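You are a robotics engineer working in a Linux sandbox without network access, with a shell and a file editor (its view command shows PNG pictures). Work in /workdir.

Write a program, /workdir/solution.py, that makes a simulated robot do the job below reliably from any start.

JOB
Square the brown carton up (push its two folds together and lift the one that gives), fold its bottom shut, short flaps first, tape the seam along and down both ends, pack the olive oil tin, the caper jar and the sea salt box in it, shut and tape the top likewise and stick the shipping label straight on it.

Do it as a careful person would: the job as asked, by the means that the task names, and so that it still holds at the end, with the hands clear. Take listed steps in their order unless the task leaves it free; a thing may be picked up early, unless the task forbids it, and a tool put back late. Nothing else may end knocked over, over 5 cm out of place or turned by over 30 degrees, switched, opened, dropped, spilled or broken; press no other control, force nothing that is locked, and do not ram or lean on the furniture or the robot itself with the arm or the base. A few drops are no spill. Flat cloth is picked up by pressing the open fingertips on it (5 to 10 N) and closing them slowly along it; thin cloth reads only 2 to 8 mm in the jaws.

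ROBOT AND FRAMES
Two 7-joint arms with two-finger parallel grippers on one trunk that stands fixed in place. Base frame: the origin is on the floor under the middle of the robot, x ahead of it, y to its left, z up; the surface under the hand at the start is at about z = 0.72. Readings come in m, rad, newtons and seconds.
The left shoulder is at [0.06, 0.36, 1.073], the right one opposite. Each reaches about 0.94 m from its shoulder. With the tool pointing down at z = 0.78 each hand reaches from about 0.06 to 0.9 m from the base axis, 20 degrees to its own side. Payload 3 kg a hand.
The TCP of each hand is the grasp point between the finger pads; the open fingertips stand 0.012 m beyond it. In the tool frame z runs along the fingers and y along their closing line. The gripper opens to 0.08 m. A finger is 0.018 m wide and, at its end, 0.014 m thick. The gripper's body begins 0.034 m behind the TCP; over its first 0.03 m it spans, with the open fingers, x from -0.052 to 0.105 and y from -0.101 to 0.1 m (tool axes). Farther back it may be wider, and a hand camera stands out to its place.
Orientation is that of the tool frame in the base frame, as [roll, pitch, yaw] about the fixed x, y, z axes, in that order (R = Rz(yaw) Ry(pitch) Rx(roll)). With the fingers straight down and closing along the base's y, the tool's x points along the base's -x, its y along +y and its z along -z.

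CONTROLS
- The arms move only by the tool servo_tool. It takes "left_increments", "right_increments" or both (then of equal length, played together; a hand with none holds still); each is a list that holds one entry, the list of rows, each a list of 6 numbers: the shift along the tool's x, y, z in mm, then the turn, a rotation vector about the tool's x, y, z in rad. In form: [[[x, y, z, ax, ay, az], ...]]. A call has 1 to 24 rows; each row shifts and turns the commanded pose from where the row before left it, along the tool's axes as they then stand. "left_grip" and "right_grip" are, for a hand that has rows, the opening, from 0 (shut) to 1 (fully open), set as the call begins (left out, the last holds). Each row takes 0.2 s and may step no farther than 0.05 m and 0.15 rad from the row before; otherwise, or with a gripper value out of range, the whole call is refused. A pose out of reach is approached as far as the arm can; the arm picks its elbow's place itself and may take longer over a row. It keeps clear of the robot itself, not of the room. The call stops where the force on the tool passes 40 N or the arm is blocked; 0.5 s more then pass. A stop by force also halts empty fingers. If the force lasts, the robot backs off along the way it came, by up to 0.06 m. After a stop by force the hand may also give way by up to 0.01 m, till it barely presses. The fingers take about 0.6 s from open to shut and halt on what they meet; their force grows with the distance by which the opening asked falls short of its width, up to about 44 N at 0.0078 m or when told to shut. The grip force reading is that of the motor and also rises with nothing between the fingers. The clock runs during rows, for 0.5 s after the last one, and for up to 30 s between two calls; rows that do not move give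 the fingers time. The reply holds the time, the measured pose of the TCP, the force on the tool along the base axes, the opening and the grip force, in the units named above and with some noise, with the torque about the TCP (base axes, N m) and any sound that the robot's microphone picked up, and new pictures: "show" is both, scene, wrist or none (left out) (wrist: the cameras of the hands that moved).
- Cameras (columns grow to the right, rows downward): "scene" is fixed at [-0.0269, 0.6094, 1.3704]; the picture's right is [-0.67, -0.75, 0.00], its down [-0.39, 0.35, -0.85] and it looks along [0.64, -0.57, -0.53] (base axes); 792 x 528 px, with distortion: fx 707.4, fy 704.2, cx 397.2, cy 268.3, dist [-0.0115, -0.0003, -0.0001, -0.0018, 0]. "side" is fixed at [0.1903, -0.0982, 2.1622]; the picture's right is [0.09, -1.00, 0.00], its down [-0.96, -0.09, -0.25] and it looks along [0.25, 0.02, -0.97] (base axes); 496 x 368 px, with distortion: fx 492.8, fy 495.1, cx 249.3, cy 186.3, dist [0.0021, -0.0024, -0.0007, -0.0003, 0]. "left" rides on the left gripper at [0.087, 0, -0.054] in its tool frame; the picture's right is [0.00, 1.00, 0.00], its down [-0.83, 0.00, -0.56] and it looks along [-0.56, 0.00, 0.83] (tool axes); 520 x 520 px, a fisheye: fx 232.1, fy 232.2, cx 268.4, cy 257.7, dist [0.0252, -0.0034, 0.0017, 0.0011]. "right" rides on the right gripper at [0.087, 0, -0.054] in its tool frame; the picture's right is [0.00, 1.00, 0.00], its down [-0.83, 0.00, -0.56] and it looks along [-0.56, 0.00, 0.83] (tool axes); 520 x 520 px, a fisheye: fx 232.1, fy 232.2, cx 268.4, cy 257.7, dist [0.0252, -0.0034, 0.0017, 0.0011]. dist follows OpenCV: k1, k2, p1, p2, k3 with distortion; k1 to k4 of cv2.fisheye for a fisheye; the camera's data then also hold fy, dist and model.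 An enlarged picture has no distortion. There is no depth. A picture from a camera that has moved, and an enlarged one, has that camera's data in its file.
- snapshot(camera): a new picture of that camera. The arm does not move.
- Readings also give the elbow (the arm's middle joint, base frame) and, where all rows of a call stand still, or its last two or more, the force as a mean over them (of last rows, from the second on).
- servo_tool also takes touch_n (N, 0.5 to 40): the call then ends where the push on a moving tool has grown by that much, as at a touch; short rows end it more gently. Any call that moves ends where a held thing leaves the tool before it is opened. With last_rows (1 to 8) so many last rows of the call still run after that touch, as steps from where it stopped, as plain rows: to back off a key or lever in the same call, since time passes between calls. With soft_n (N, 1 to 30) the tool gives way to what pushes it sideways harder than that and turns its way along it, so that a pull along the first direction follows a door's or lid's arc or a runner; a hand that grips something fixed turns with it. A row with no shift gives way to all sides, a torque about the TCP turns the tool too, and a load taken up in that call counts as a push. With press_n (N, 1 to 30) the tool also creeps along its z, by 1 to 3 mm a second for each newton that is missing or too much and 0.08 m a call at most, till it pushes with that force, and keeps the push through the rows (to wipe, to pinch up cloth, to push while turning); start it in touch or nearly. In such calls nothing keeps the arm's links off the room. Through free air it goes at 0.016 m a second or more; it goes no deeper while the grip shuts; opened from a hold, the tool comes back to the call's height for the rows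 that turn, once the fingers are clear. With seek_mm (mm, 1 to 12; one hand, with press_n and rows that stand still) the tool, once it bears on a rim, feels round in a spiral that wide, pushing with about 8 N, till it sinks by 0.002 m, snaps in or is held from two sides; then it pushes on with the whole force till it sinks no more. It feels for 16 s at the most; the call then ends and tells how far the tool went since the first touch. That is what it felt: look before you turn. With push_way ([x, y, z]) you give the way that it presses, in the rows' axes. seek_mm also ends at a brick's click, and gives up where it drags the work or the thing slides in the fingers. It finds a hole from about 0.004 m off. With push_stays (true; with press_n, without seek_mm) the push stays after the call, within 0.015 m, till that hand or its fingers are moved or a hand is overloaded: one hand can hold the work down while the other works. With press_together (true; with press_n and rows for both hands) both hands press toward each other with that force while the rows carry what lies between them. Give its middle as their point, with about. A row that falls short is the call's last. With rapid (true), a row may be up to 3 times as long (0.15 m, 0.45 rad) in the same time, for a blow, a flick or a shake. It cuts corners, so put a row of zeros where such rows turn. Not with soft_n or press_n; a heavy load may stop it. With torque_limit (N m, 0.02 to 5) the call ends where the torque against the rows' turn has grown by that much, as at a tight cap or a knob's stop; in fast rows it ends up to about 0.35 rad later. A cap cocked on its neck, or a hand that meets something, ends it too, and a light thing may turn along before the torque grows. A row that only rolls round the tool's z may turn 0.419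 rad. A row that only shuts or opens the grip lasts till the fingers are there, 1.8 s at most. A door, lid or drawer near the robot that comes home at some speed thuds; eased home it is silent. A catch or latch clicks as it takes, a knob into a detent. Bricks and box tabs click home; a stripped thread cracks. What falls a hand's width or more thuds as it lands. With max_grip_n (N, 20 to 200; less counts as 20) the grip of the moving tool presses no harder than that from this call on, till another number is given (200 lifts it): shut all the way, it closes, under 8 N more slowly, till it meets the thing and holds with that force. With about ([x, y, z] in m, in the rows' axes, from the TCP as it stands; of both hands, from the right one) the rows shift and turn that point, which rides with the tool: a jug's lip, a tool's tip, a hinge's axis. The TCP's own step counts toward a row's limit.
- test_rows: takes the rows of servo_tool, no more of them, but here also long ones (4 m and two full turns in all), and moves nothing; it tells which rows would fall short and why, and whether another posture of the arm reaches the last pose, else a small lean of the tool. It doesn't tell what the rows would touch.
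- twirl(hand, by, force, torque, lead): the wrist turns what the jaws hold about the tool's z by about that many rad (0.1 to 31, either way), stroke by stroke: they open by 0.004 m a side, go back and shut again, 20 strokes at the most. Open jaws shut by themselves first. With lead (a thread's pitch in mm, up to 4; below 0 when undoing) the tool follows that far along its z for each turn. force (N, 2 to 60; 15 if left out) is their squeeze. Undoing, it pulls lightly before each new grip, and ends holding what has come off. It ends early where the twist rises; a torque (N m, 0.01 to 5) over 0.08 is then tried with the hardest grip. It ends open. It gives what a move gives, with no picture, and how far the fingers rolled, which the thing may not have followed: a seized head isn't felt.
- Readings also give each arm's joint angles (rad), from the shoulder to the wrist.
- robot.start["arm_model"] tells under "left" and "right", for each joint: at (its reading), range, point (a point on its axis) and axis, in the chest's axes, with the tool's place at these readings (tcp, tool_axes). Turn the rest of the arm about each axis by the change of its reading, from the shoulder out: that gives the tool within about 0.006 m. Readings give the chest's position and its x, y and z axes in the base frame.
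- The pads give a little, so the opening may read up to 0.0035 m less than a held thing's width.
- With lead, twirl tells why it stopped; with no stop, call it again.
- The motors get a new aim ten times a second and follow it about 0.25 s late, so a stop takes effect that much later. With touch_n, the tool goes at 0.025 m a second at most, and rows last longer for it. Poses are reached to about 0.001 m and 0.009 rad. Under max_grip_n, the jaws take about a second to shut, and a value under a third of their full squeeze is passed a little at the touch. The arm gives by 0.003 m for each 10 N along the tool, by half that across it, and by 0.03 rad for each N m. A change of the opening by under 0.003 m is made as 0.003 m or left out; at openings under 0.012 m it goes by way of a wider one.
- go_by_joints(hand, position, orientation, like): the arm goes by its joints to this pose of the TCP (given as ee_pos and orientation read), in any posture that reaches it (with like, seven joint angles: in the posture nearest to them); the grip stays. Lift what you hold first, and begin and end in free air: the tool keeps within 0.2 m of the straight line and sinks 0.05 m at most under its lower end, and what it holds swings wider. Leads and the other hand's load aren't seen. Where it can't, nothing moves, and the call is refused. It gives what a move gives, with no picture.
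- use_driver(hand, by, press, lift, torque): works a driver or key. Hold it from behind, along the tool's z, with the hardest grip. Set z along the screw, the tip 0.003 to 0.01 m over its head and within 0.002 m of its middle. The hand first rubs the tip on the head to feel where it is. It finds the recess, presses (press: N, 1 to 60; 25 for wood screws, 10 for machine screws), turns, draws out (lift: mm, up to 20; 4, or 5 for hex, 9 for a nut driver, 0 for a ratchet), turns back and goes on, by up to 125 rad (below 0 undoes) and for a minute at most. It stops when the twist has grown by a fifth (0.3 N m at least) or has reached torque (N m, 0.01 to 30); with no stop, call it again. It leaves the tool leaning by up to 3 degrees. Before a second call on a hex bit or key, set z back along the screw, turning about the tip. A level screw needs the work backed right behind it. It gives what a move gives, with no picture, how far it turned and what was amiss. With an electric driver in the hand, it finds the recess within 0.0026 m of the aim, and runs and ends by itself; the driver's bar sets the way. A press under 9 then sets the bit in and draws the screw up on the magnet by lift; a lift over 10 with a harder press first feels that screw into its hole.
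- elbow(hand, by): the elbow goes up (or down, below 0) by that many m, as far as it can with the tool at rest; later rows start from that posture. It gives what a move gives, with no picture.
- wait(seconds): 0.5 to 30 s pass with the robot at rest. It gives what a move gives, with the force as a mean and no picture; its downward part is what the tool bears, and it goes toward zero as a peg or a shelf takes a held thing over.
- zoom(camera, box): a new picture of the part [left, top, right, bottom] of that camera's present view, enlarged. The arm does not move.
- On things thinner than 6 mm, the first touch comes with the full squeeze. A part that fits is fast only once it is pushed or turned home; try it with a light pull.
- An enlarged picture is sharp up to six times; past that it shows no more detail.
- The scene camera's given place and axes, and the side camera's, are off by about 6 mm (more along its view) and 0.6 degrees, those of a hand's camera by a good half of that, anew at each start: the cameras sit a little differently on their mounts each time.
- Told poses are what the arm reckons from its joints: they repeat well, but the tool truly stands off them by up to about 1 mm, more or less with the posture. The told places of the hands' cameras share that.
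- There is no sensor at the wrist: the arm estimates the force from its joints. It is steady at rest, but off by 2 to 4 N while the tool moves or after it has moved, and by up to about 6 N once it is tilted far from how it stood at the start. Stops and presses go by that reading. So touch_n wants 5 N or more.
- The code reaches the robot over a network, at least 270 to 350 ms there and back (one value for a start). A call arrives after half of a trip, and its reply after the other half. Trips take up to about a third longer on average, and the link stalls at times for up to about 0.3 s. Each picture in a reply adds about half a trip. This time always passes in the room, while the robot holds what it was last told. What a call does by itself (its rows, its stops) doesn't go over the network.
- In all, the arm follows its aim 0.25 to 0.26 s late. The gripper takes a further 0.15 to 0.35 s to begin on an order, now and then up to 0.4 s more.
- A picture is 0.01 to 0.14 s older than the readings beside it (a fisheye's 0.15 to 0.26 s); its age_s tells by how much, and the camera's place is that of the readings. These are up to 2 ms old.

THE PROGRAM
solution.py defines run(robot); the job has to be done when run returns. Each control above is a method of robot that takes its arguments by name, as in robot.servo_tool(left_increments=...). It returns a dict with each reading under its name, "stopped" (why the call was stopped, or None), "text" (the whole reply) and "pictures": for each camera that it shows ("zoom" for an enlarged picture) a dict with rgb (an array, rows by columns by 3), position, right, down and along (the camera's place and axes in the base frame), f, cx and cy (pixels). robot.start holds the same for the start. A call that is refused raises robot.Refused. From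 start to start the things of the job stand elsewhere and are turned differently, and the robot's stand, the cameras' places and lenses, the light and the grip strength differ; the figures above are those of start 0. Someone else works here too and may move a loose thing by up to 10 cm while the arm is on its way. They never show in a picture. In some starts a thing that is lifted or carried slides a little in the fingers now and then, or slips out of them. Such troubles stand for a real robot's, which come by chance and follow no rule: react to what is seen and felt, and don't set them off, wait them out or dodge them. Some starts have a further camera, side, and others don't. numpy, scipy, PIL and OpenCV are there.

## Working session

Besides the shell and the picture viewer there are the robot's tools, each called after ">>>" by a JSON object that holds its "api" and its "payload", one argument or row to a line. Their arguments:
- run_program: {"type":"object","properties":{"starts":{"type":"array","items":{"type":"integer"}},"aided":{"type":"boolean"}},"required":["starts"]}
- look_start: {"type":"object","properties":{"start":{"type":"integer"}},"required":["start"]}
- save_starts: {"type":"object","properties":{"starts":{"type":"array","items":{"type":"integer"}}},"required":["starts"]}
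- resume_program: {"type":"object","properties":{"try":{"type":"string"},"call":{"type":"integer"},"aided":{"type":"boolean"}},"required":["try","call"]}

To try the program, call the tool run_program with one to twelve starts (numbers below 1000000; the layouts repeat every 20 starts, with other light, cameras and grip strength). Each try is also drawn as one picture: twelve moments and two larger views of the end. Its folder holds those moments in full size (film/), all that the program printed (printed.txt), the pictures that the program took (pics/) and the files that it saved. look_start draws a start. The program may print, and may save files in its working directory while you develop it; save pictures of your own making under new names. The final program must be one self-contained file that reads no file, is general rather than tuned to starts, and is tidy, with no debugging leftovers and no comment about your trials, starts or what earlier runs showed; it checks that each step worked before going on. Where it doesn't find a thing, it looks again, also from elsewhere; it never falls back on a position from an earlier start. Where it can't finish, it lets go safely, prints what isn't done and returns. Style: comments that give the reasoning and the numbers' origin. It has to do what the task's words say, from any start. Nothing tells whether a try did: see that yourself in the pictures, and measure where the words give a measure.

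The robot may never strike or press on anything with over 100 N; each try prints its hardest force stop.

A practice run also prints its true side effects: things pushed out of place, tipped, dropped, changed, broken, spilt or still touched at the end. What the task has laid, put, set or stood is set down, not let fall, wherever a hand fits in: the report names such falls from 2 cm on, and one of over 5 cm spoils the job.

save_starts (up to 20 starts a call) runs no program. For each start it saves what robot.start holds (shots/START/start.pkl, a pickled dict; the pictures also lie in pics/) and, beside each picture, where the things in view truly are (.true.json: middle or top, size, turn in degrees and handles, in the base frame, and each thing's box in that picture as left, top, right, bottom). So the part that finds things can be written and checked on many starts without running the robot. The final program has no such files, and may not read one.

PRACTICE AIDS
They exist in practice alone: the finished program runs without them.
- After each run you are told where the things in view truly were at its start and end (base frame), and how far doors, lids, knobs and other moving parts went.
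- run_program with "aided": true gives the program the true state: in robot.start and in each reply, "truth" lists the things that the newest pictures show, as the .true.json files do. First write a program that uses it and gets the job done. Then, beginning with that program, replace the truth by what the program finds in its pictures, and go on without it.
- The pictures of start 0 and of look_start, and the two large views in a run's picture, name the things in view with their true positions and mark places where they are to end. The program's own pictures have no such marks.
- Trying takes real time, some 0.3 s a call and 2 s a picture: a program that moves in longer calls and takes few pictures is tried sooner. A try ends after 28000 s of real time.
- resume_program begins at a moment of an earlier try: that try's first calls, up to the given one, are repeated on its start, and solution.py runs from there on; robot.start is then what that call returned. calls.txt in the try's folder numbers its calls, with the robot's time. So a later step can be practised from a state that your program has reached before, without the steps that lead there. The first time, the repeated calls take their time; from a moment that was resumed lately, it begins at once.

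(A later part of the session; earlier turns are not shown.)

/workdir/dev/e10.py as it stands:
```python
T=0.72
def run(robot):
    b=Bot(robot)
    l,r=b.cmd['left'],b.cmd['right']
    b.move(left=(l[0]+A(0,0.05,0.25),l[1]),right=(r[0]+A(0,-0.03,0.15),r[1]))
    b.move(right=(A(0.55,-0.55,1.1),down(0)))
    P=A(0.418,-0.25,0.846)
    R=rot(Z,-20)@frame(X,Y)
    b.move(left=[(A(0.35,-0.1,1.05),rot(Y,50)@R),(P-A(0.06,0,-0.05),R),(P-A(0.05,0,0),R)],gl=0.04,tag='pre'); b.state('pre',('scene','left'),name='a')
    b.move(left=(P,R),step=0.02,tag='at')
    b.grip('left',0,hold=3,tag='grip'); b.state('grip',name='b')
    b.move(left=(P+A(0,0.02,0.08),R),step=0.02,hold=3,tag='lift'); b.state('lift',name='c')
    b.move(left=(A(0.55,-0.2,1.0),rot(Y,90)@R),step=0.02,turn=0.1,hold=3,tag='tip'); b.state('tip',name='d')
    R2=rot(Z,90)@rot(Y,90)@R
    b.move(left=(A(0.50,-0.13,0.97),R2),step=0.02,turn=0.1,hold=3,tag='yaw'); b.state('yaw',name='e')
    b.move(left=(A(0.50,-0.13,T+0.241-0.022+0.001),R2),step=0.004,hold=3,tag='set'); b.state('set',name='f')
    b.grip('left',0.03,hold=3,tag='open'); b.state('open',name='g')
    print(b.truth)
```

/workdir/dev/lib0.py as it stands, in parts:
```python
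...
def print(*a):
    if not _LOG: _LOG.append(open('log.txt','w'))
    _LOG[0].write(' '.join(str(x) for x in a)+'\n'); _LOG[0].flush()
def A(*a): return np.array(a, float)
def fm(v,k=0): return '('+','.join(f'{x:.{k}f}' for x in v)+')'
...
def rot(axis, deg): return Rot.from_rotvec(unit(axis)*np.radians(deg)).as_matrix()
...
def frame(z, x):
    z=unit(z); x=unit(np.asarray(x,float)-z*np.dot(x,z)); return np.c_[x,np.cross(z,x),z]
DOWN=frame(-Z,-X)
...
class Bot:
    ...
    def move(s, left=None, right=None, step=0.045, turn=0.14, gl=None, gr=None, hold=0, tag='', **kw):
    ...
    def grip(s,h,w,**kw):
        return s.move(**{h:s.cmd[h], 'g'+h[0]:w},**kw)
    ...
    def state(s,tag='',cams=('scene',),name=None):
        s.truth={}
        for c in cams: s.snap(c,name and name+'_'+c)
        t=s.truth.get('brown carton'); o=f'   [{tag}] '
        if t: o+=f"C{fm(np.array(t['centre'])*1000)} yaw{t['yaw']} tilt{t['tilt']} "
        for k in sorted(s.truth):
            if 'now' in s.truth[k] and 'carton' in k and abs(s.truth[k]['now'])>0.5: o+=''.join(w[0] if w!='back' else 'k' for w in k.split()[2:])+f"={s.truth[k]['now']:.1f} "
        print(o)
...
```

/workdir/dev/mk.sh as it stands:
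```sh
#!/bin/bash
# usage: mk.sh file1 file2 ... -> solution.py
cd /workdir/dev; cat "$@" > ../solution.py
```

View /tmp/a.jpg

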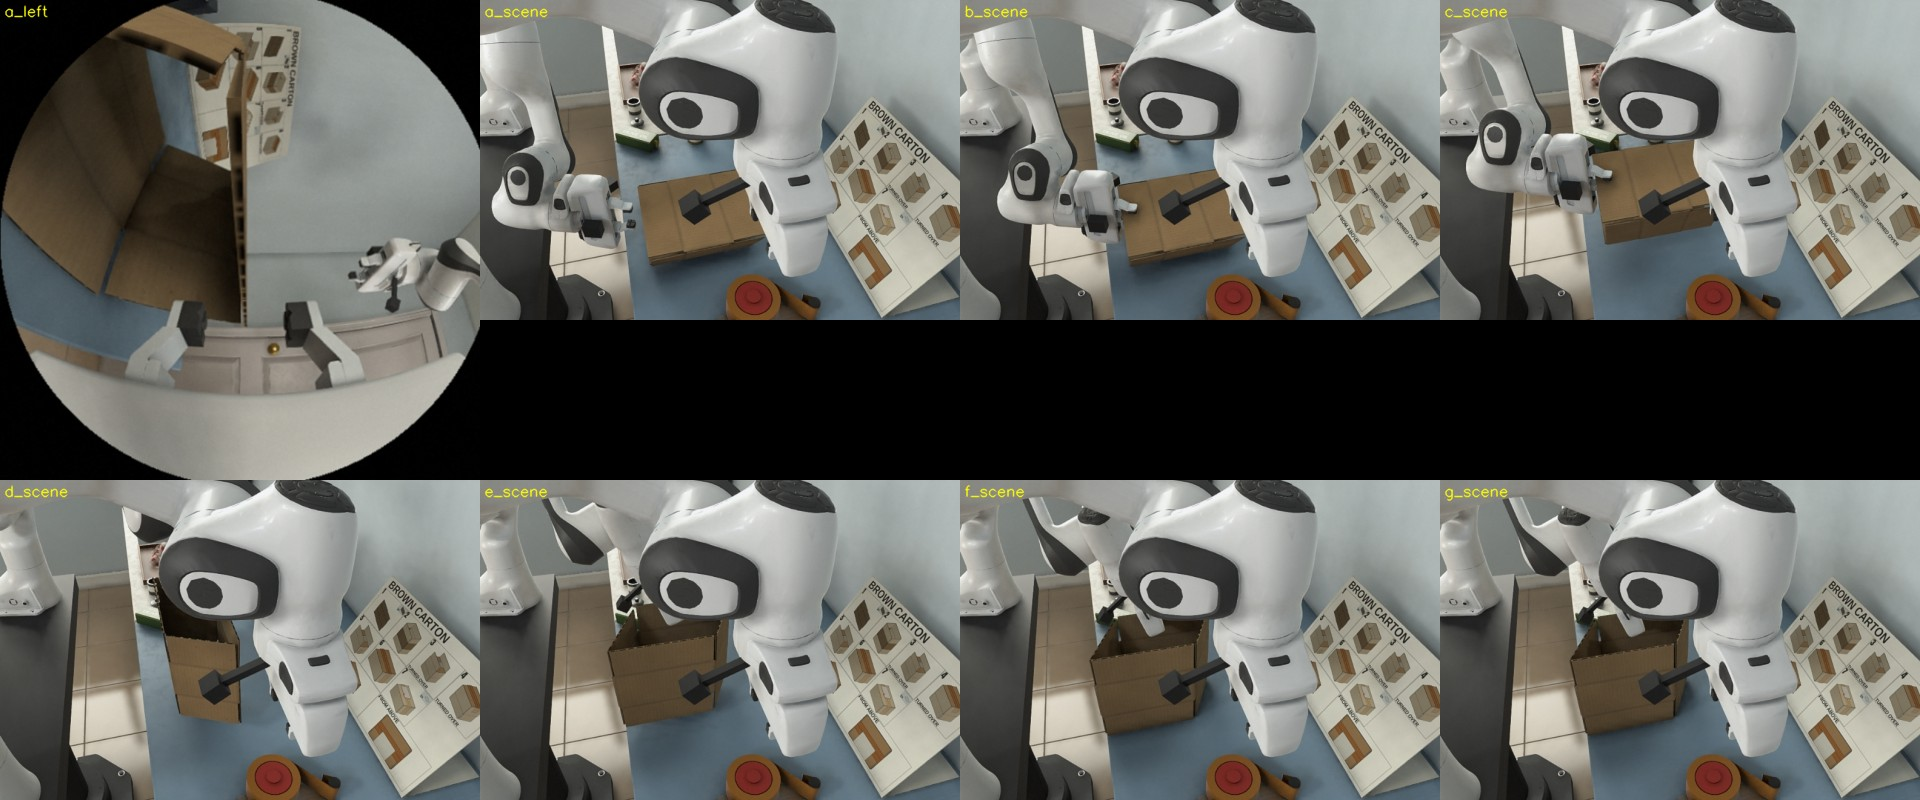

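```bash
cd /workdir
cat > dev/e11.py <<'EOF'
T=0.72
def run(robot):
    b=Bot(robot)
    p,R=b.cmd['left']; p=A(0.5,-0.13,T+0.241-0.022+0.001); R=rot(Z,90)@rot(Y,90)@rot(Z,-20)@frame(X,Y); b.cmd['left']=(p,R)
    h=A(0.5,-0.13,0.892)
    def at(a,dz=0): return h+rot(X,a)@(p-h)+A(0,0,dz), rot(X,a)@R
    def M(): print('    M',fm(b.last['left_moment'],2))
    a0=0
    for a in (-10,-20,-30,-45,-60,-45,-30,-20):
        b.move(left=[at(x,-0.002) for x in np.linspace(a0,a,4)[1:]],hold=3,tag=f'out{a}'); M(); b.state(); a0=a
    b.grip('left',0.05,hold=3,tag='open'); M(); b.state('open',name='g')
EOF
dev/mk.sh lib0.py e11.py
```

```text
(no output)
```

>>> {"api": "resume_program", "payload": {
  "try": "014_start5",
  "call": 15,
  "aided": true
}}

```text
start 5: the program ran to its end; ended at 68 s after 18 calls; force stops 0; side effects: none; picture: runs/015_start5/film.png
truly, at the start (base frame, m): brown carton middle [0.518, -0.125, 0.722], turned -90.0 degrees; olive oil tin middle [0.422, 0.16, 0.74], turned -38.0 degrees; brown carton inside top [0.473, -0.125, 0.793], turned -90.0 degrees; caper jar middle [0.596, 0.136, 0.753], turned -19.0 degrees; sea salt box middle [0.755, 0.088, 0.74], turned -99.0 degrees; shipping label middle [0.743, -0.045, 0.795], turned -90.0 degrees; brown carton back top flap middle [0.604, -0.265, 0.731], turned to 0.0 degrees (shut 90.0, open 0.0); brown carton back wall middle [0.518, -0.265, 0.731], turned to 178.0 degrees (shut 90.0, open 0.0); brown carton front top flap middle [0.604, -0.125, 0.722], turned to 0.0 degrees (shut 90.0, open 0.0); green lid middle [0.513, 0.265, 0.732], turned -90.0 degrees; brown carton right top flap middle [0.6, -0.3, 0.724], turned to -0.0 degrees (shut 90.0, open 0.0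); brown carton left top flap middle [0.6, -0.09, 0.728], turned to 0.0 degrees (shut 90.0, open 0.0); blue lid middle [0.598, 0.265, 0.732], turned -90.0 degrees; brown carton right wall middle [0.518, -0.3, 0.724], turned to 2.0 degrees (shut 90.0, open 0.0); brown carton left wall middle [0.518, -0.09, 0.728], turned to 2.0 degrees (shut 90.0, open 0.0); black lid middle [0.428, 0.265, 0.732], turned -90.0 degrees
truly, at the end (base frame, m): brown carton middle [0.518, -0.193, 0.722], turned -90.0 degrees; olive oil tin middle [0.422, 0.16, 0.74], turned -38.0 degrees; brown carton inside top [0.473, -0.193, 0.793], turned -90.0 degrees; caper jar middle [0.596, 0.136, 0.753], turned -19.0 degrees; sea salt box middle [0.755, 0.088, 0.74], turned -99.0 degrees; shipping label middle [0.743, -0.045, 0.795], turned -90.0 degrees; brown carton back bottom flap middle [0.431, -0.265, 0.845], turned to 0.0 degrees (shut 90.0, open 0.0); brown carton right bottom flap middle [0.435, -0.336, 0.782], turned to -0.0 degrees (shut 90.0, open 0.0); brown carton back wall middle [0.518, -0.265, 0.845], turned to 121.2 degrees (shut 90.0, open 0.0); brown carton left bottom flap middle [0.435, -0.123, 0.785], turned to 0.0 degrees (shut 90.0, open 0.0); brown carton front bottom flap middle [0.431, -0.193, 0.722], turned to 0.1 degrees (shut 90.0, open 0.0); brown carton right wall middle [0.518, -0.336, 0.783], turned to 58.8 degrees (shut 90.0, open 0.0); brown carton left wall middle [0.518, -0.123, 0.785], turned to 58.8 degrees (shut 90.0, open 0.0); brown carton back top flap middle [0.604, -0.265, 0.845], turned to 0.0 degrees (shut 90.0, open 0.0); brown carton right top flap middle [0.6, -0.336, 0.782], turned to -0.0 degrees (shut 90.0, open 0.0); brown carton left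 top flap middle [0.6, -0.123, 0.785], turned to 0.0 degrees (shut 90.0, open 0.0)
truly, parts that move: brown carton back top flap turns from 90 (shut) to 0 (open) degrees: 0 at the start, 0 to 0 on the way, 0 at the end; brown carton back wall turns from 90 (shut) to 0 (open) degrees: 178 at the start, 121.2 to 178 on the way, 121.2 at the end; brown carton front top flap turns from 90 (shut) to 0 (open) degrees: 0 at the start, 0 to 0.2 on the way, 0.2 at the end; brown carton right top flap turns from 90 (shut) to 0 (open) degrees: -0 at the start, -0 to -0 on the way, -0 at the end; brown carton left top flap turns from 90 (shut) to 0 (open) degrees: 0 at the start, 0 to 0 on the way, 0 at the end; brown carton right wall turns from 90 (shut) to 0 (open) degrees: 2 at the start, 2 to 58.8 on the way, 58.8 at the end; brown carton left wall turns from 90 (shut) to 0 (open) degrees: 2 at the start, 2 to 58.8 on the way, 58.8 at the end; brown carton left bottom flap turns from 90 (shut) to 0 (open) degrees: 0 at the start, 0 to 0 on the way, 0 at the end
```

```bash
cd /workdir; dev/L
```

```text
/workdir/runs/015_start5
#1 out-10 l p(371,-249,855) e(-129,-128,-83) a119.9 F(1.6,-3.2,0.0) o40.0
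    M (0.20,0.04,0.40)
   [] C(518,-193,722) yaw-90.0 tilt0 kw=121.2 lw=58.8 rw=58.8 
#3 out-20 l p(373,-249,862) e(-127,-136,-73) a119.8 F(1.0,-2.3,0.8) o40.0
    M (0.22,0.07,0.43)
   [] C(518,-193,722) yaw-90.0 tilt0 kw=121.2 lw=58.8 rw=58.8 
#5 out-30 l p(377,-250,870) e(-123,-144,-62) a119.9 F(2.8,-3.4,-0.2) o40.0
    M (0.11,0.24,0.51)
   [] C(518,-193,722) yaw-90.0 tilt0 kw=121.2 lw=58.8 rw=58.8 
#7 out-45 l p(384,-249,880) e(-115,-153,-44) a120.0 F(1.1,-2.3,0.2) o40.0
    M (0.20,-0.01,0.14)
   [] C(518,-193,722) yaw-90.0 tilt0 kw=121.2 lw=58.8 rw=58.8 
#9 out-60 l p(394,-250,887) e(-105,-161,-27) a120.0 F(1.0,-2.9,0.5) o40.0
    M (0.19,0.18,0.17)
   [] C(518,-193,722) yaw-90.0 tilt0 kw=121.2 lw=58.8 rw=58.8 
#11 out-45 l p(385,-249,880) e(-115,-153,-44) a120.0 F(1.5,-3.5,1.2) o40.0
    M (0.34,0.17,0.36)
   [] C(518,-193,722) yaw-90.0 tilt0 kw=121.2 lw=58.8 rw=58.8 
#13 out-30 l p(377,-249,870) e(-123,-143,-62) a120.0 F(1.0,-3.8,-1.6) o40.0
    M (0.38,-0.20,0.65)
   [] C(518,-193,722) yaw-90.0 tilt0 kw=121.2 lw=58.8 rw=58.8 
#15 out-20 l p(374,-249,862) e(-126,-136,-73) a120.1 F(2.9,-3.1,1.7) o40.0
    M (0.37,0.15,0.50)
   [] C(518,-193,722) yaw-90.0 tilt0 kw=121.2 lw=58.8 rw=58.8 
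#17 open l p(374,-249,862) e(-126,-136,-73) a120.1 F(2.9,-3.1,1.4) o49.9
    M (0.36,0.12,0.49)
   [open] C(518,-193,722) yaw-90.0 tilt0 kw=121.2 lw=58.8 rw=58.8 
```

```bash
cd /workdir; sed -n '11,16p;26,32p' runs/014_start5/calls.txt
```

```text
11 31.7 s snapshot
12 34.3 s servo_tool
13 36.4 s servo_tool
14 39.6 s servo_tool
15 44.5 s servo_tool
16 44.8 s snapshot
26 62.8 s snapshot
27 66.0 s servo_tool
28 66.4 s snapshot
29 68.6 s servo_tool
30 69.0 s snapshot
```

>>> {"api": "resume_program", "payload": {
  "try": "014_start5",
  "call": 27,
  "aided": true
}}

```text
start 5: the program ran to its end; ended at 90 s after 18 calls; force stops 0; side effects: order back bottom is still touched; picture: runs/016_start5/film.png
truly, at the start (base frame, m): brown carton middle [0.518, -0.125, 0.722], turned -90.0 degrees; olive oil tin middle [0.422, 0.16, 0.74], turned -38.0 degrees; brown carton inside top [0.473, -0.125, 0.793], turned -90.0 degrees; caper jar middle [0.596, 0.136, 0.753], turned -19.0 degrees; sea salt box middle [0.755, 0.088, 0.74], turned -99.0 degrees; shipping label middle [0.743, -0.045, 0.795], turned -90.0 degrees; brown carton back top flap middle [0.604, -0.265, 0.731], turned to 0.0 degrees (shut 90.0, open 0.0); brown carton back wall middle [0.518, -0.265, 0.731], turned to 178.0 degrees (shut 90.0, open 0.0); brown carton front top flap middle [0.604, -0.125, 0.722], turned to 0.0 degrees (shut 90.0, open 0.0); green lid middle [0.513, 0.265, 0.732], turned -90.0 degrees; brown carton right top flap middle [0.6, -0.3, 0.724], turned to -0.0 degrees (shut 90.0, open 0.0); brown carton left top flap middle [0.6, -0.09, 0.728], turned to 0.0 degrees (shut 90.0, open 0.0); blue lid middle [0.598, 0.265, 0.732], turned -90.0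 degrees; brown carton right wall middle [0.518, -0.3, 0.724], turned to 2.0 degrees (shut 90.0, open 0.0); brown carton left wall middle [0.518, -0.09, 0.728], turned to 2.0 degrees (shut 90.0, open 0.0); black lid middle [0.428, 0.265, 0.732], turned -90.0 degrees
truly, at the end (base frame, m): brown carton middle [0.451, -0.28, 0.862], turned 0.0 degrees; olive oil tin middle [0.422, 0.16, 0.74], turned -38.0 degrees; brown carton inside top [0.452, -0.202, 0.894], turned 0.0 degrees; caper jar middle [0.596, 0.136, 0.753], turned -19.0 degrees; sea salt box middle [0.755, 0.088, 0.74], turned -99.0 degrees; shipping label middle [0.743, -0.045, 0.795], turned -90.0 degrees; brown carton back bottom flap middle [0.515, -0.139, 0.925], turned to -1.4 degrees (shut 90.0, open 0.0); brown carton back wall middle [0.515, -0.154, 0.84], turned to 117.1 degrees (shut 90.0, open 0.0); brown carton right bottom flap middle [0.59, -0.205, 0.932], turned to -0.0 degrees (shut 90.0, open 0.0); brown carton left bottom flap middle [0.377, -0.202, 0.932], turned to 0.0 degrees (shut 90.0, open 0.0); brown carton front bottom flap middle [0.451, -0.266, 0.947], turned to 0.1 degrees (shut 90.0, open 0.0); brown carton right wall middle [0.59, -0.218, 0.851], turned to 62.9 degrees (shut 90.0, open 0.0); brown carton left wall middle [0.377, -0.216, 0.851], turned to 62.9 degrees (shut 90.0, open 0.0); brown carton back top flap middle [0.515, -0.168, 0.755], turned to -0.3 degrees (shut 90.0, open 0.0); brown carton right top flap middle [0.59, -0.232, 0.77], turned to -0.0 degrees (shut 90.0, open 0.0); brown carton left top flap middle [0.377, -0.23, 0.769], turned to 0.0 degrees (shut 90.0, open 0.0)
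truly, parts that move: brown carton back top flap turns from 90 (shut) to 0 (open) degrees: 0 at the start, -1.5 to 0 on the way, -0.3 at the end; brown carton back wall turns from 90 (shut) to 0 (open) degrees: 178 at the start, 113.7 to 178 on the way, 117.1 at the end; brown carton front top flap turns from 90 (shut) to 0 (open) degrees: 0 at the start, 0 to 0.2 on the way, 0.2 at the end; brown carton right top flap turns from 90 (shut) to 0 (open) degrees: -0 at the start, -0 to -0 on the way, -0 at the end; brown carton left top flap turns from 90 (shut) to 0 (open) degrees: 0 at the start, 0 to 0 on the way, 0 at the end; brown carton right wall turns from 90 (shut) to 0 (open) degrees: 2 at the start, 2 to 66.3 on the way, 62.9 at the end; brown carton left wall turns from 90 (shut) to 0 (open) degrees: 2 at the start, 2 to 66.3 on the way, 62.9 at the end; brown carton left bottom flap turns from 90 (shut) to 0 (open) degrees: 0 at the start, 0 to 0 on the way, 0 at the end
```

```bash
cd /workdir; dev/L
```

```text
/workdir/runs/016_start5
#1 out-10 l p(500,-121,940) e(-0,1,3) a0.5 F(2.4,-1.2,5.5) o3.2
    M (0.76,0.12,-0.12)
   [] C(452,-258,843) yaw0.0 tilt91 kbf=-8.4 ktf=-1.5 kw=117.0 lw=63.0 rw=63.0 
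#3 out-20 l p(500,-112,935) e(-0,1,-0) a0.2 F(2.2,-1.1,-1.2) o3.2
    M (0.29,0.20,0.08)
   [] C(452,-267,878) yaw0.0 tilt107 kbf=-3.0 ktf=-1.1 kw=117.0 lw=63.0 rw=63.0 
#5 out-30 l p(500,-105,931) e(0,1,-1) a0.2 F(1.3,-1.7,0.1) o3.2
    M (0.41,-0.11,0.21)
   [] C(453,-267,901) yaw0.0 tilt117 kbf=-3.0 ktf=-1.1 kw=117.0 lw=63.0 rw=63.0 
#7 out-45 l p(500,-94,924) e(0,2,-0) a0.2 F(3.7,-2.6,-2.1) o3.2
    M (0.35,0.10,-0.09)
   [] C(453,-260,936) yaw0.0 tilt131 kbf=-3.3 ktf=-1.1 kw=117.0 lw=63.0 rw=63.0 
#9 out-60 l p(501,-89,916) e(1,-0,2) a1.9 F(2.9,-2.8,0.1) o3.5
    M (0.42,0.00,-0.10)
   [] C(453,-247,964) yaw0.0 tilt144 kbf=-3.3 ktf=-1.1 kw=117.0 lw=63.0 rw=63.0 
#11 out-45 l p(500,-96,925) e(0,0,1) a1.9 F(1.0,-1.6,-0.9) o3.5
    M (0.13,0.03,0.16)
   [] C(451,-261,932) yaw0.0 tilt130 kbf=-3.3 ktf=-1.1 kw=117.0 lw=63.0 rw=63.0 
#13 out-30 l p(500,-106,932) e(-0,0,1) a1.8 F(1.8,-1.2,-1.5) o3.5
    M (0.38,0.02,0.21)
   [] C(451,-267,896) yaw0.0 tilt115 kbf=-3.1 ktf=-1.1 kw=117.0 lw=63.0 rw=63.0 
#15 out-20 l p(501,-113,936) e(1,0,0) a1.8 F(1.0,-1.7,0.0) o3.2
    M (0.50,-0.01,0.21)
   [] C(452,-267,872) yaw0.0 tilt105 kbf=-2.8 ktf=-0.7 kw=117.0 lw=63.0 rw=63.0 
#17 open l p(500,-114,935) e(0,-0,0) a2.0 F(1.9,-2.5,0.6) o49.6
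    M (0.37,0.24,0.32)
   [open] C(451,-280,862) yaw0.0 tilt100 kbf=-1.4 kw=117.1 lw=62.9 rw=62.9 
```

```bash
cd /workdir; cat > dev/e11.py <<'EOF'
T=0.72
def run(robot):
    b=Bot(robot)
    p=A(0.5,-0.13,T+0.241-0.022+0.001); R=rot(Z,90)@rot(Y,90)@rot(Z,-20)@frame(X,Y); b.cmd['left']=(p,R)
    h=A(0.5,-0.132,0.892)
    def at(a,dz=0): return h+rot(X,a)@(p-h)+A(0,0,dz), rot(X,a)@R
    def M(): print('    M',fm(b.last['left_moment'],2))
    a0=0
    for a in (0,5,10,15,20,30,40,50,40,30,20):
        b.move(left=[at(x,0) for x in np.linspace(a0,a,3)[1:]],hold=3,tag=f'in{a}'); M(); b.state(); a0=a
    b.grip('left',0.05,hold=3,tag='open'); M(); b.state('open',name='g')
EOF
dev/mk.sh lib0.py e11.py
```

```text
(no output)
```

>>> {"api": "resume_program", "payload": {
  "try": "014_start5",
  "call": 27,
  "aided": true
}}

```text
start 5: the program ran to its end; ended at 95 s after 24 calls; force stops 0; side effects: order left bottom is still touched; picture: runs/017_start5/film.png
truly, at the start (base frame, m): brown carton middle [0.518, -0.125, 0.722], turned -90.0 degrees; olive oil tin middle [0.422, 0.16, 0.74], turned -38.0 degrees; brown carton inside top [0.473, -0.125, 0.793], turned -90.0 degrees; caper jar middle [0.596, 0.136, 0.753], turned -19.0 degrees; sea salt box middle [0.755, 0.088, 0.74], turned -99.0 degrees; shipping label middle [0.743, -0.045, 0.795], turned -90.0 degrees; brown carton back top flap middle [0.604, -0.265, 0.731], turned to 0.0 degrees (shut 90.0, open 0.0); brown carton back wall middle [0.518, -0.265, 0.731], turned to 178.0 degrees (shut 90.0, open 0.0); brown carton front top flap middle [0.604, -0.125, 0.722], turned to 0.0 degrees (shut 90.0, open 0.0); green lid middle [0.513, 0.265, 0.732], turned -90.0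 degrees; brown carton right top flap middle [0.6, -0.3, 0.724], turned to -0.0 degrees (shut 90.0, open 0.0); brown carton left top flap middle [0.6, -0.09, 0.728], turned to 0.0 degrees (shut 90.0, open 0.0); blue lid middle [0.598, 0.265, 0.732], turned -90.0 degrees; brown carton right wall middle [0.518, -0.3, 0.724], turned to 2.0 degrees (shut 90.0, open 0.0); brown carton left wall middle [0.518, -0.09, 0.728], turned to 2.0 degrees (shut 90.0, open 0.0); black lid middle [0.428, 0.265, 0.732], turned -90.0 degrees
truly, at the end (base frame, m): brown carton middle [0.478, -0.268, 0.841], turned 0.0 degrees; olive oil tin middle [0.422, 0.16, 0.74], turned -38.0 degrees; brown carton inside top [0.478, -0.196, 0.886], turned 0.0 degrees; caper jar middle [0.596, 0.136, 0.753], turned -19.0 degrees; sea salt box middle [0.755, 0.088, 0.74], turned -99.0 degrees; shipping label middle [0.743, -0.045, 0.795], turned -90.0 degrees; brown carton back bottom flap middle [0.517, -0.138, 0.927], turned to 13.5 degrees (shut 90.0, open 0.0); brown carton back wall middle [0.517, -0.13, 0.841], turned to 106.3 degrees (shut 90.0, open 0.0); brown carton right bottom flap middle [0.605, -0.2, 0.924], turned to -1.3 degrees (shut 90.0, open 0.0); brown carton left bottom flap middle [0.392, -0.198, 0.924], turned to 2.2 degrees (shut 90.0, open 0.0); brown carton front bottom flap middle [0.478, -0.279, 0.926], turned to -17.8 degrees (shut 90.0, open 0.0); brown carton right wall middle [0.604, -0.2, 0.841], turned to 73.7 degrees (shut 90.0, open 0.0); brown carton left wall middle [0.391, -0.198, 0.841], turned to 73.7 degrees (shut 90.0, open 0.0); brown carton back top flap middle [0.517, -0.13, 0.755], turned to 0.4 degrees (shut 90.0, open 0.0); brown carton right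 top flap middle [0.604, -0.2, 0.759], turned to -0.0 degrees (shut 90.0, open 0.0); brown carton left top flap middle [0.39, -0.198, 0.759], turned to -1.4 degrees (shut 90.0, open 0.0)
truly, parts that move: brown carton back top flap turns from 90 (shut) to 0 (open) degrees: 0 at the start, 0 to 0.4 on the way, 0.4 at the end; brown carton back wall turns from 90 (shut) to 0 (open) degrees: 178 at the start, 105.8 to 178 on the way, 106.3 at the end; brown carton front top flap turns from 90 (shut) to 0 (open) degrees: 0 at the start, 0 to 10.2 on the way, 3.1 at the end; brown carton right top flap turns from 90 (shut) to 0 (open) degrees: -0 at the start, -0 to -0 on the way, -0 at the end; brown carton left top flap turns from 90 (shut) to 0 (open) degrees: 0 at the start, -1.4 to 0 on the way, -1.4 at the end; brown carton right wall turns from 90 (shut) to 0 (open) degrees: 2 at the start, 2 to 74.2 on the way, 73.7 at the end; brown carton left wall turns from 90 (shut) to 0 (open) degrees: 2 at the start, 2 to 74.2 on the way, 73.7 at the end; brown carton back bottom flap turns from 90 (shut) to 0 (open) degrees: -0 at the start, -0 to 29.4 on the way, 13.5 at the end
```

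```bash
cd /workdir; dev/L
```

```text
/workdir/runs/017_start5
#1 in0 l p(500,-129,941) e(0,1,1) a0.3 F(1.6,-3.0,3.3) o3.2
    M (0.41,0.12,0.25)
   [] C(452,-257,841) yaw0.0 tilt90 kw=117.0 lw=63.0 rw=63.0 
#3 in5 l p(500,-133,941) e(-1,1,1) a0.2 F(0.1,-3.4,-0.7) o3.2
    M (0.48,-0.13,0.35)
   [] C(453,-258,841) yaw0.0 tilt90 kbf=4.5 kw=116.9 lw=63.1 rw=63.1 
#5 in10 l p(500,-137,940) e(-0,1,1) a0.4 F(0.6,-2.2,0.8) o3.5
    M (0.13,-0.14,0.41)
   [] C(453,-258,841) yaw0.0 tilt90 kbf=8.6 kw=117.0 lbf=1.4 lw=63.0 rbf=-1.2 rw=63.0 
#7 in15 l p(500,-141,940) e(-0,1,1) a1.2 F(0.8,-1.3,2.9) o3.5
    M (0.11,-0.04,0.29)
   [] C(453,-259,841) yaw0.0 tilt90 kbf=12.3 kw=117.2 ftf=1.7 lbf=4.0 lw=62.8 rbf=-2.9 rw=62.8 
#9 in20 l p(499,-146,940) e(-1,0,2) a1.1 F(-0.8,-0.3,6.5) o3.5
    M (-0.44,0.17,0.10)
   [] C(453,-261,841) yaw0.0 tilt89 kbf=16.4 kw=116.7 fbf=-0.9 ftf=1.9 lbf=6.6 lw=63.3 rbf=-4.7 rw=63.3 
#11 in30 l p(499,-156,941) e(-1,-2,7) a3.2 F(-2.4,-1.7,14.0) o3.8
    M (-1.14,0.28,0.13)
   [] C(453,-263,841) yaw0.0 tilt88 kbf=21.8 kw=116.5 fbf=-11.8 ftf=1.4 lbf=10.4 lw=63.4 rbf=-7.1 rw=63.4 
#13 in40 l p(498,-165,941) e(-2,-4,11) a4.8 F(-1.3,-1.2,20.0) o5.1
    M (-1.67,0.98,-0.18)
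   [] C(453,-267,841) yaw0.0 tilt87 kbf=26.1 kw=116.4 fbf=-24.4 ftf=3.3 lbf=12.5 lw=63.6 rbf=-9.1 rw=63.6 
#15 in50 l p(499,-174,938) e(-1,-6,14) a6.1 F(0.7,-2.5,25.5) o8.0
    M (-2.18,2.06,-0.20)
   [] C(453,-274,840) yaw1.0 tilt87 kbf=28.8 kw=117.0 fbf=-38.8 ftf=10.2 lbf=14.1 lw=63.0 rbf=-10.7 rw=63.0 
#17 in40 l p(498,-163,936) e(-2,-2,6) a2.8 F(-3.5,-2.3,12.8) o5.4
    M (-0.66,0.81,0.09)
   [] C(453,-267,841) yaw1.0 tilt89 kbf=29.4 kw=116.6 fbf=-32.0 ftf=7.0 lbf=14.2 lw=63.4 rbf=-10.8 rw=63.4 
#19 in30 l p(499,-154,935) e(-1,1,1) a0.7 F(-1.7,-2.7,2.6) o3.2
    M (0.20,0.10,0.39)
   [] C(462,-263,841) yaw0.0 tilt90 kbf=28.5 kw=112.4 fbf=-19.4 ftf=3.1 lbf=12.2 lw=67.6 rbf=-8.4 rw=67.6 
#21 in20 l p(500,-146,938) e(-0,1,0) a0.3 F(2.2,-2.6,-0.2) o3.2
    M (0.36,0.17,0.29)
   [] C(478,-268,841) yaw0.0 tilt90 kbf=19.3 kw=105.8 fbf=-17.8 lbf=3.5 ltf=-1.4 lw=74.2 rbf=-2.5 rw=74.2 
#23 open l p(499,-146,938) e(-1,1,0) a0.3 F(1.7,-3.2,0.5) o49.3
    M (0.35,0.23,0.43)
   [open] C(478,-268,841) yaw0.0 tilt90 kbf=13.5 kw=106.3 fbf=-17.8 lbf=2.2 ltf=-1.4 lw=73.7 rbf=-1.3 rw=73.7 
```

```bash
cd /workdir
python3 -c "
import cv2,numpy as np
a=cv2.imread('runs/014_start5/b_scene.png')[170:430,20:330]; b=cv2.imread('runs/014_start5/c_scene.png')[120:380,20:330]; c=cv2.imread('runs/014_start5/b_scene.png')[200:460,340:650]
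cv2.imwrite('/tmp/a.jpg',cv2.resize(np.hstack([a,b,c]),None,fx=2,fy=2,interpolation=cv2.INTER_CUBIC))"
```

```text
(no output)
```

View /tmp/a.jpg

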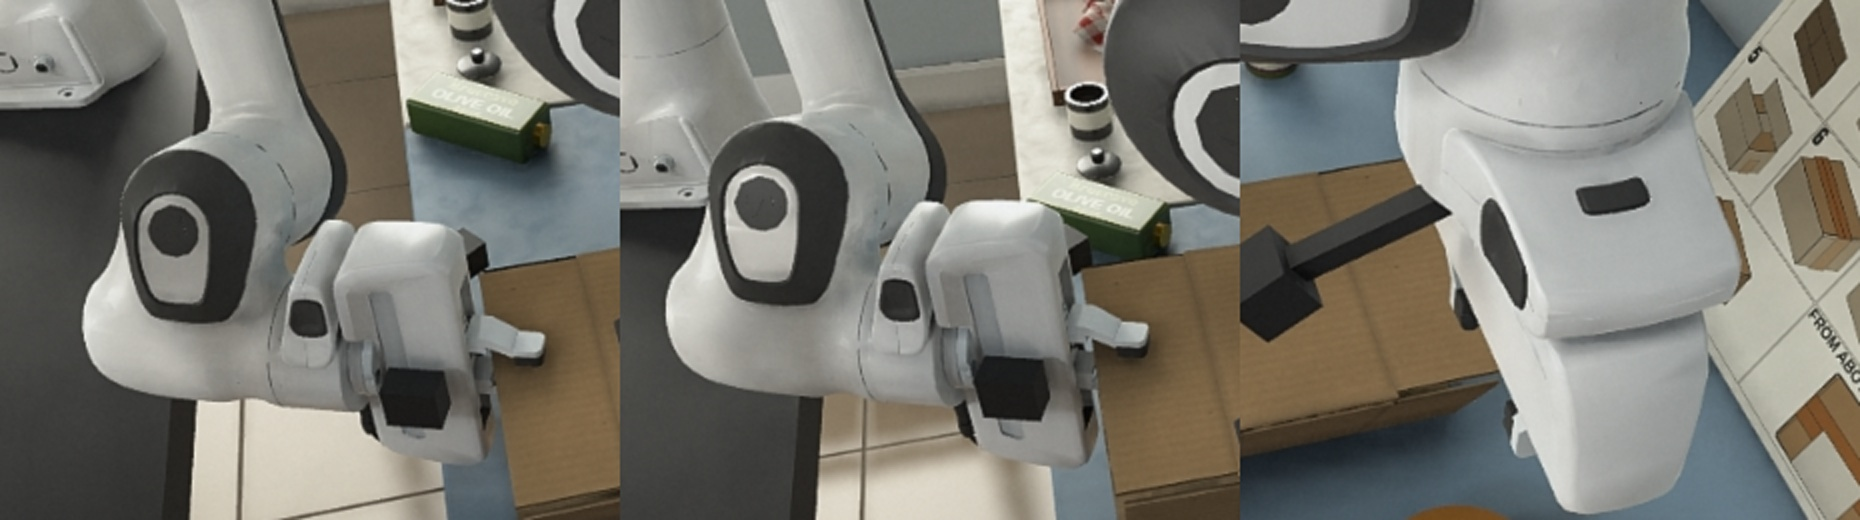

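```bash
cd /workdir; cat > dev/col.py <<'EOF'
import numpy as np, itertools
from kin import *
def boxpts(lo,hi,s=0.006):
    g=[np.linspace(a,b,max(2,int(np.ceil((b-a)/s))+1)) for a,b in zip(lo,hi)]
    P=np.stack(np.meshgrid(*g,indexing='ij'),-1)
    m=np.zeros(P.shape[:3],bool); m[[0,-1]]=1; m[:,[0,-1]]=1; m[:,:,[0,-1]]=1
    return P[m]
def cyl(r,z0,z1,s=0.008):
    t=np.linspace(0,2*np.pi,int(2*np.pi*r/s),endpoint=False)
    return np.array([[r*np.cos(a),r*np.sin(a),z] for z in np.arange(z0,z1+1e-6,s) for a in t])
def handparts(w=0.0,side=1):
    f=[]
    for s in (1,-1):
        for lo,hi in (((-.009,0,-.008),(.009,.014,.012)),((-.0105,.006,-.022),(.0105,.021,-.008)),((-.0105,.008,-.034),(.0105,.026,-.022))):
            p=boxpts(lo,hi,0.005); p[:,1]=s*(p[:,1]+w/2); f.append(p)
    stick=np.array([A(.035,0,-.115)+t*A(.052,0,.061)+d for t in np.linspace(0,1,14) for d in (A(0,.007,0),A(0,-.007,0),A(.005,0,-.005),A(-.005,0,.005))])
    b=boxpts((-.03,0,-.155),(.03,.088,-.115),0.008); b[:,1]*=side
    return dict(finger=np.vstack(f),body=np.vstack([boxpts((-.032,-.101,-.1),(.032,.101,-.045)),boxpts((-.024,-.101,-.045),(.024,.101,-.034))]),
      conn=boxpts((-.052,-.02,-.088),(-.03,.02,-.05)),cam=np.vstack([boxpts((.07,-.018,-.075),(.105,.018,-.036)),stick]),wrist=np.vstack([cyl(.045,-.155,-.1),cyl(.055,-.27,-.155),b]))
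def sdf(P,box):
    c,R,h=box; d=np.abs((P-c)@R)-h
    return np.linalg.norm(np.maximum(d,0),axis=1)+np.minimum(d.max(1),0)
T=0.72
LL,WW,HH,FL,TH=0.21,0.14,0.101,0.0705,0.0037
def carton(c,yaw,top,ang,foot=True):
    """square carton standing; local x along seam; top = z of long-flap hinges; ang=(+x short,-x short,+y long,-y long) deg inward"""
    C=rot(Z,yaw); B={}; o=A(c[0],c[1],top)
    for n,d,half,ln,dz,a in (('s+',X,LL/2,WW,-.004,ang[0]),('s-',-X,LL/2,WW,-.004,ang[1]),('l+',Y,WW/2,LL,0,ang[2]),('l-',-Y,WW/2,LL,0,ang[3])):
        t=np.cross(Z,d); R=C@np.c_[d,t,Z]; hgt=top-T
        B['w'+n]=(o+C@(d*(half+TH/2))-Z*(hgt/2-dz/2),R,A(TH/2,ln/2,hgt/2+dz/2))
        Rf=R@rot(Y,-a); B[n]=(o+C@(d*half)+Z*dz+Rf@A(TH/2,0,FL/2),Rf,A(TH/2,ln/2-.003,FL/2))
    return B
def clear(parts,p,R,B,skip=()):
    best=(9,'')
    for k,P in parts.items():
        W=p+P@R.T
        for n,b in B.items():
            if (k,n) in skip: continue
            d=sdf(W,b).min()
            if d<best[0]: best=(d,k+'/'+n)
        if W[:,2].min()-T<best[0]: best=(W[:,2].min()-T,k+'/table')
    return best
EOF
cat > /tmp/t2.py <<'EOF'
import sys; sys.path.insert(0,'/workdir/dev')
from col import *
from scipy.spatial import cKDTree
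H=handparts(0); allp=np.vstack(list(H.values()))
top=T+0.101
def pose(al,lean,roll,r,side=0):
    # hand on +x end; fingertip's most advanced point touches flap outer face at radius r
    R=rot(Y,lean)@frame(-Z,Y)@rot(Z,roll)
    n=rot(Y,-al)@X; up=rot(Y,-al)@Z
    F=H['finger']@R.T; k=F[(F@n)<(F@n).min()+1e-4].mean(0)
    return A(LL/2,side,top-.004)+n*TH+up*r-k,R
for r in (0.055,):
 for lean in (20,30,40,50,60,70):
  s=''
  for roll in (0,-15,-30,-45,-60):
   best=None
   for side in (-0.02,-0.01,0,0.01,0.02):
    w=(9,'')
    for al in (0,30,60,90):
        p,R=pose(al,lean,roll,r,side); B=carton((0,0),0,top,(al,al,0,0))
        w=min(w,clear(H,p,R,B,skip={('finger','s+')}))
    P=p+allp@R.T; hh=cKDTree(P).query(P*A(-1,-1,1))[0].min()
    if best is None or w>best[0]: best=(w,side,hh)
   s+=f'| {roll} {best[0][0]*1000:3.0f} {best[0][1]:9s} s{best[1]*1000:3.0f} hh{best[2]*1000:3.0f} '
  print(r,lean,s)
EOF
python3 /tmp/t2.py
```

```text
0.055 20 | 0  15 cam/l+    s 20 hh  1 | -15   0 cam/l+    s 10 hh  1 | -30  -1 cam/l+    s 10 hh  1 | -45  -1 body/l+   s 10 hh  1 | -60  -2 body/l+   s  0 hh  1 
0.055 30 | 0  12 cam/l+    s 20 hh  1 | -15   4 cam/l+    s 10 hh  1 | -30  -1 cam/l+    s-10 hh  1 | -45  -1 body/l+   s 20 hh  3 | -60  -2 body/l+   s 10 hh  1 
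0.055 40 | 0   8 cam/l+    s 20 hh  2 | -15   4 cam/l+    s 10 hh  1 | -30  -1 cam/l+    s 10 hh 13 | -45  -1 body/l+   s 10 hh 13 | -60  -2 body/l+   s 10 hh 20 
0.055 50 | 0   4 body/ws+  s 20 hh 23 | -15   3 body/ws+  s 10 hh 21 | -30  -0 cam/l+    s 10 hh 41 | -45  -1 body/l+   s 10 hh 43 | -60  -2 body/l-   s  0 hh 60 
0.055 60 | 0  -2 body/ws+  s  0 hh 65 | -15  -2 body/ws+  s-20 hh 70 | -30  -2 body/ws+  s-20 hh 76 | -45  -2 body/ws+  s 20 hh 72 | -60  -2 body/ws+  s  0 hh 76 
0.055 70 | 0  -2 body/ws+  s-20 hh 84 | -15  -2 body/ws+  s-20 hh 81 | -30  -2 body/ws+  s-20 hh 86 | -45  -1 body/ws+  s 10 hh 78 | -60  -2 body/s+   s  0 hh 84 
```

```bash
cd /workdir; cat >> dev/lib0.py <<'EOF'
T=0.72
def fingerpts(w):
    return np.array([[x,s*(w/2+y),z] for s in (1,-1) for x,y,z in [(a,b,0.012) for a in (-.009,.009) for b in (0,.014)]])
def touch(R,P,n,w=0.0):
    """TCP position at which the fingertips' foremost point along -n lies at P"""
    F=fingerpts(w)@R.T; d=F@n; return P-F[d<d.min()+1e-4].mean(0)
def cartonpose(b):
    t=b.truth; f=np.array(t['brown carton']['centre']); k=np.array(t['brown carton back wall']['centre'])
    return (f+k)/2, t['brown carton']['yaw']
EOF
cat > dev/e12.py <<'EOF'
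def run(robot):
    b=Bot(robot)
    R=rot(Y,90)@rot(Z,-20)@frame(X,Y); b.cmd['left']=(A(0.55,-0.2,1.0),R)
    b.move(left=(A(0.54,-0.17,0.97),R),step=0.02)
    b.move(left=(A(0.54,-0.17,T+0.241-0.022+0.001),R),step=0.004,hold=2)
    b.grip('left',0.03,hold=2)
    b.move(left=(A(0.54,-0.17,1.03),R),step=0.02); b.state('stood',('scene','left'),name='a')
    c,yaw=cartonpose(b); C=rot(Z,yaw+90); top=0.892; print(c,yaw)
    def pose(s,al,back=0,r=0.055,lean=50):
        R=C@rot(X,-s*lean)@DOWN; n=C@rot(X,s*al)@(s*Y); up=C@rot(X,s*al)@Z
        P=A(c[0],c[1],top-.004)+C@A(-0.02,s*0.105,0)+n*(0.0037+back)+up*r
        return touch(R,P,n),R
    up=lambda P,z:(P[0]+Z*z,P[1])
    b.move(left=up(pose(1,0,0.04),0.12),right=up(pose(-1,0,0.04),0.12),gl=0,gr=0)
    b.move(left=pose(1,0,0.025),right=pose(-1,0,0.025),tag='ready'); b.state('ready',name='b')
    b.move(left=pose(1,0),right=pose(-1,0),step=0.004,hold=2,tag='0'); b.state()
    a0=0
    for a in (10,20,35,50,65,80,90,100):
        xs=np.linspace(a0,a,4)[1:]; a0=a
        b.move(left=[pose(1,x) for x in xs],right=[pose(-1,x) for x in xs],hold=2,tag=str(a)); b.state(name=f'c{a:03d}')
    b.move(left=[pose(1,x,0.003) for x in np.arange(95,59,-5)],right=[pose(-1,x,0.003) for x in np.arange(95,59,-5)],tag='rel')
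    b.move(left=up(pose(1,30,0.04),0.12),right=up(pose(-1,30,0.04),0.12)); b.state('free',('scene','left'),name='d')
EOF
dev/mk.sh lib0.py e12.py
```

```text
(no output)
```

>>> {"api": "resume_program", "payload": {
  "try": "014_start5",
  "call": 23,
  "aided": true
}}

```text
start 5: the program ran to its end; ended at 99 s after 31 calls; force stops 0; side effects: none; picture: runs/018_start5/film.png
truly, at the start (base frame, m): brown carton middle [0.518, -0.125, 0.722], turned -90.0 degrees; olive oil tin middle [0.422, 0.16, 0.74], turned -38.0 degrees; brown carton inside top [0.473, -0.125, 0.793], turned -90.0 degrees; caper jar middle [0.596, 0.136, 0.753], turned -19.0 degrees; sea salt box middle [0.755, 0.088, 0.74], turned -99.0 degrees; shipping label middle [0.743, -0.045, 0.795], turned -90.0 degrees; brown carton back top flap middle [0.604, -0.265, 0.731], turned to 0.0 degrees (shut 90.0, open 0.0); brown carton back wall middle [0.518, -0.265, 0.731], turned to 178.0 degrees (shut 90.0, open 0.0); brown carton front top flap middle [0.604, -0.125, 0.722], turned to 0.0 degrees (shut 90.0, open 0.0); green lid middle [0.513, 0.265, 0.732], turned -90.0 degrees; brown carton right top flap middle [0.6, -0.3, 0.724], turned to -0.0 degrees (shut 90.0, open 0.0); brown carton left top flap middle [0.6, -0.09, 0.728], turned to 0.0 degrees (shut 90.0, open 0.0); blue lid middle [0.598, 0.265, 0.732], turned -90.0 degrees; brown carton right wall middle [0.518, -0.3, 0.724], turned to 2.0 degrees (shut 90.0, open 0.0); brown carton left wall middle [0.518, -0.09, 0.728], turned to 2.0 degrees (shut 90.0, open 0.0); black lid middle [0.428, 0.265, 0.732], turned -90.0 degrees
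truly, at the end (base frame, m): brown carton middle [0.403, -0.155, 0.841], turned -89.0 degrees; olive oil tin middle [0.422, 0.16, 0.74], turned -38.0 degrees; brown carton inside top [0.475, -0.154, 0.886], turned -89.0 degrees; caper jar middle [0.596, 0.136, 0.753], turned -19.0 degrees; sea salt box middle [0.755, 0.088, 0.74], turned -99.0 degrees; shipping label middle [0.743, -0.045, 0.795], turned -90.0 degrees; brown carton left bottom flap middle [0.472, -0.079, 0.91], turned to 51.5 degrees (shut 90.0, open 0.0); brown carton right bottom flap middle [0.478, -0.234, 0.907], turned to 58.4 degrees (shut 90.0, open 0.0); brown carton front bottom flap middle [0.403, -0.155, 0.928], turned to -0.0 degrees (shut 90.0, open 0.0); brown carton back bottom flap middle [0.547, -0.16, 0.928], turned to -0.3 degrees (shut 90.0, open 0.0); brown carton right wall middle [0.477, -0.265, 0.841], turned to 86.6 degrees (shut 90.0, open 0.0); brown carton left wall middle [0.473, -0.051, 0.841], turned to 86.6 degrees (shut 90.0, open 0.0); brown carton back wall middle [0.547, -0.16, 0.841], turned to 93.4 degrees (shut 90.0, open 0.0); brown carton right top flap middle [0.477, -0.265, 0.759], turned to 0.0 degrees (shut 90.0, open 0.0); brown carton left top flap middle [0.473, -0.051, 0.759], turned to -0.0 degrees (shut 90.0, open 0.0); brown carton front top flap middle [0.404, -0.155, 0.755], turned to 1.1 degrees (shut 90.0, open 0.0)
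truly, parts that move: brown carton back top flap turns from 90 (shut) to 0 (open) degrees: 0 at the start, 0 to 0 on the way, -0 at the end; brown carton back wall turns from 90 (shut) to 0 (open) degrees: 178 at the start, 91.8 to 178 on the way, 93.4 at the end; brown carton front top flap turns from 90 (shut) to 0 (open) degrees: 0 at the start, 0 to 1.3 on the way, 1.1 at the end; brown carton right top flap turns from 90 (shut) to 0 (open) degrees: -0 at the start, -0 to -0 on the way, 0 at the end; brown carton left top flap turns from 90 (shut) to 0 (open) degrees: 0 at the start, 0 to 0 on the way, -0 at the end; brown carton right wall turns from 90 (shut) to 0 (open) degrees: 2 at the start, 2 to 88.2 on the way, 86.6 at the end; brown carton left wall turns from 90 (shut) to 0 (open) degrees: 2 at the start, 2 to 88.2 on the way, 86.6 at the end; brown carton left bottom flap turns from 90 (shut) to 0 (open) degrees: 0 at the start, 0 to 95.8 on the way, 51.5 at the end
```

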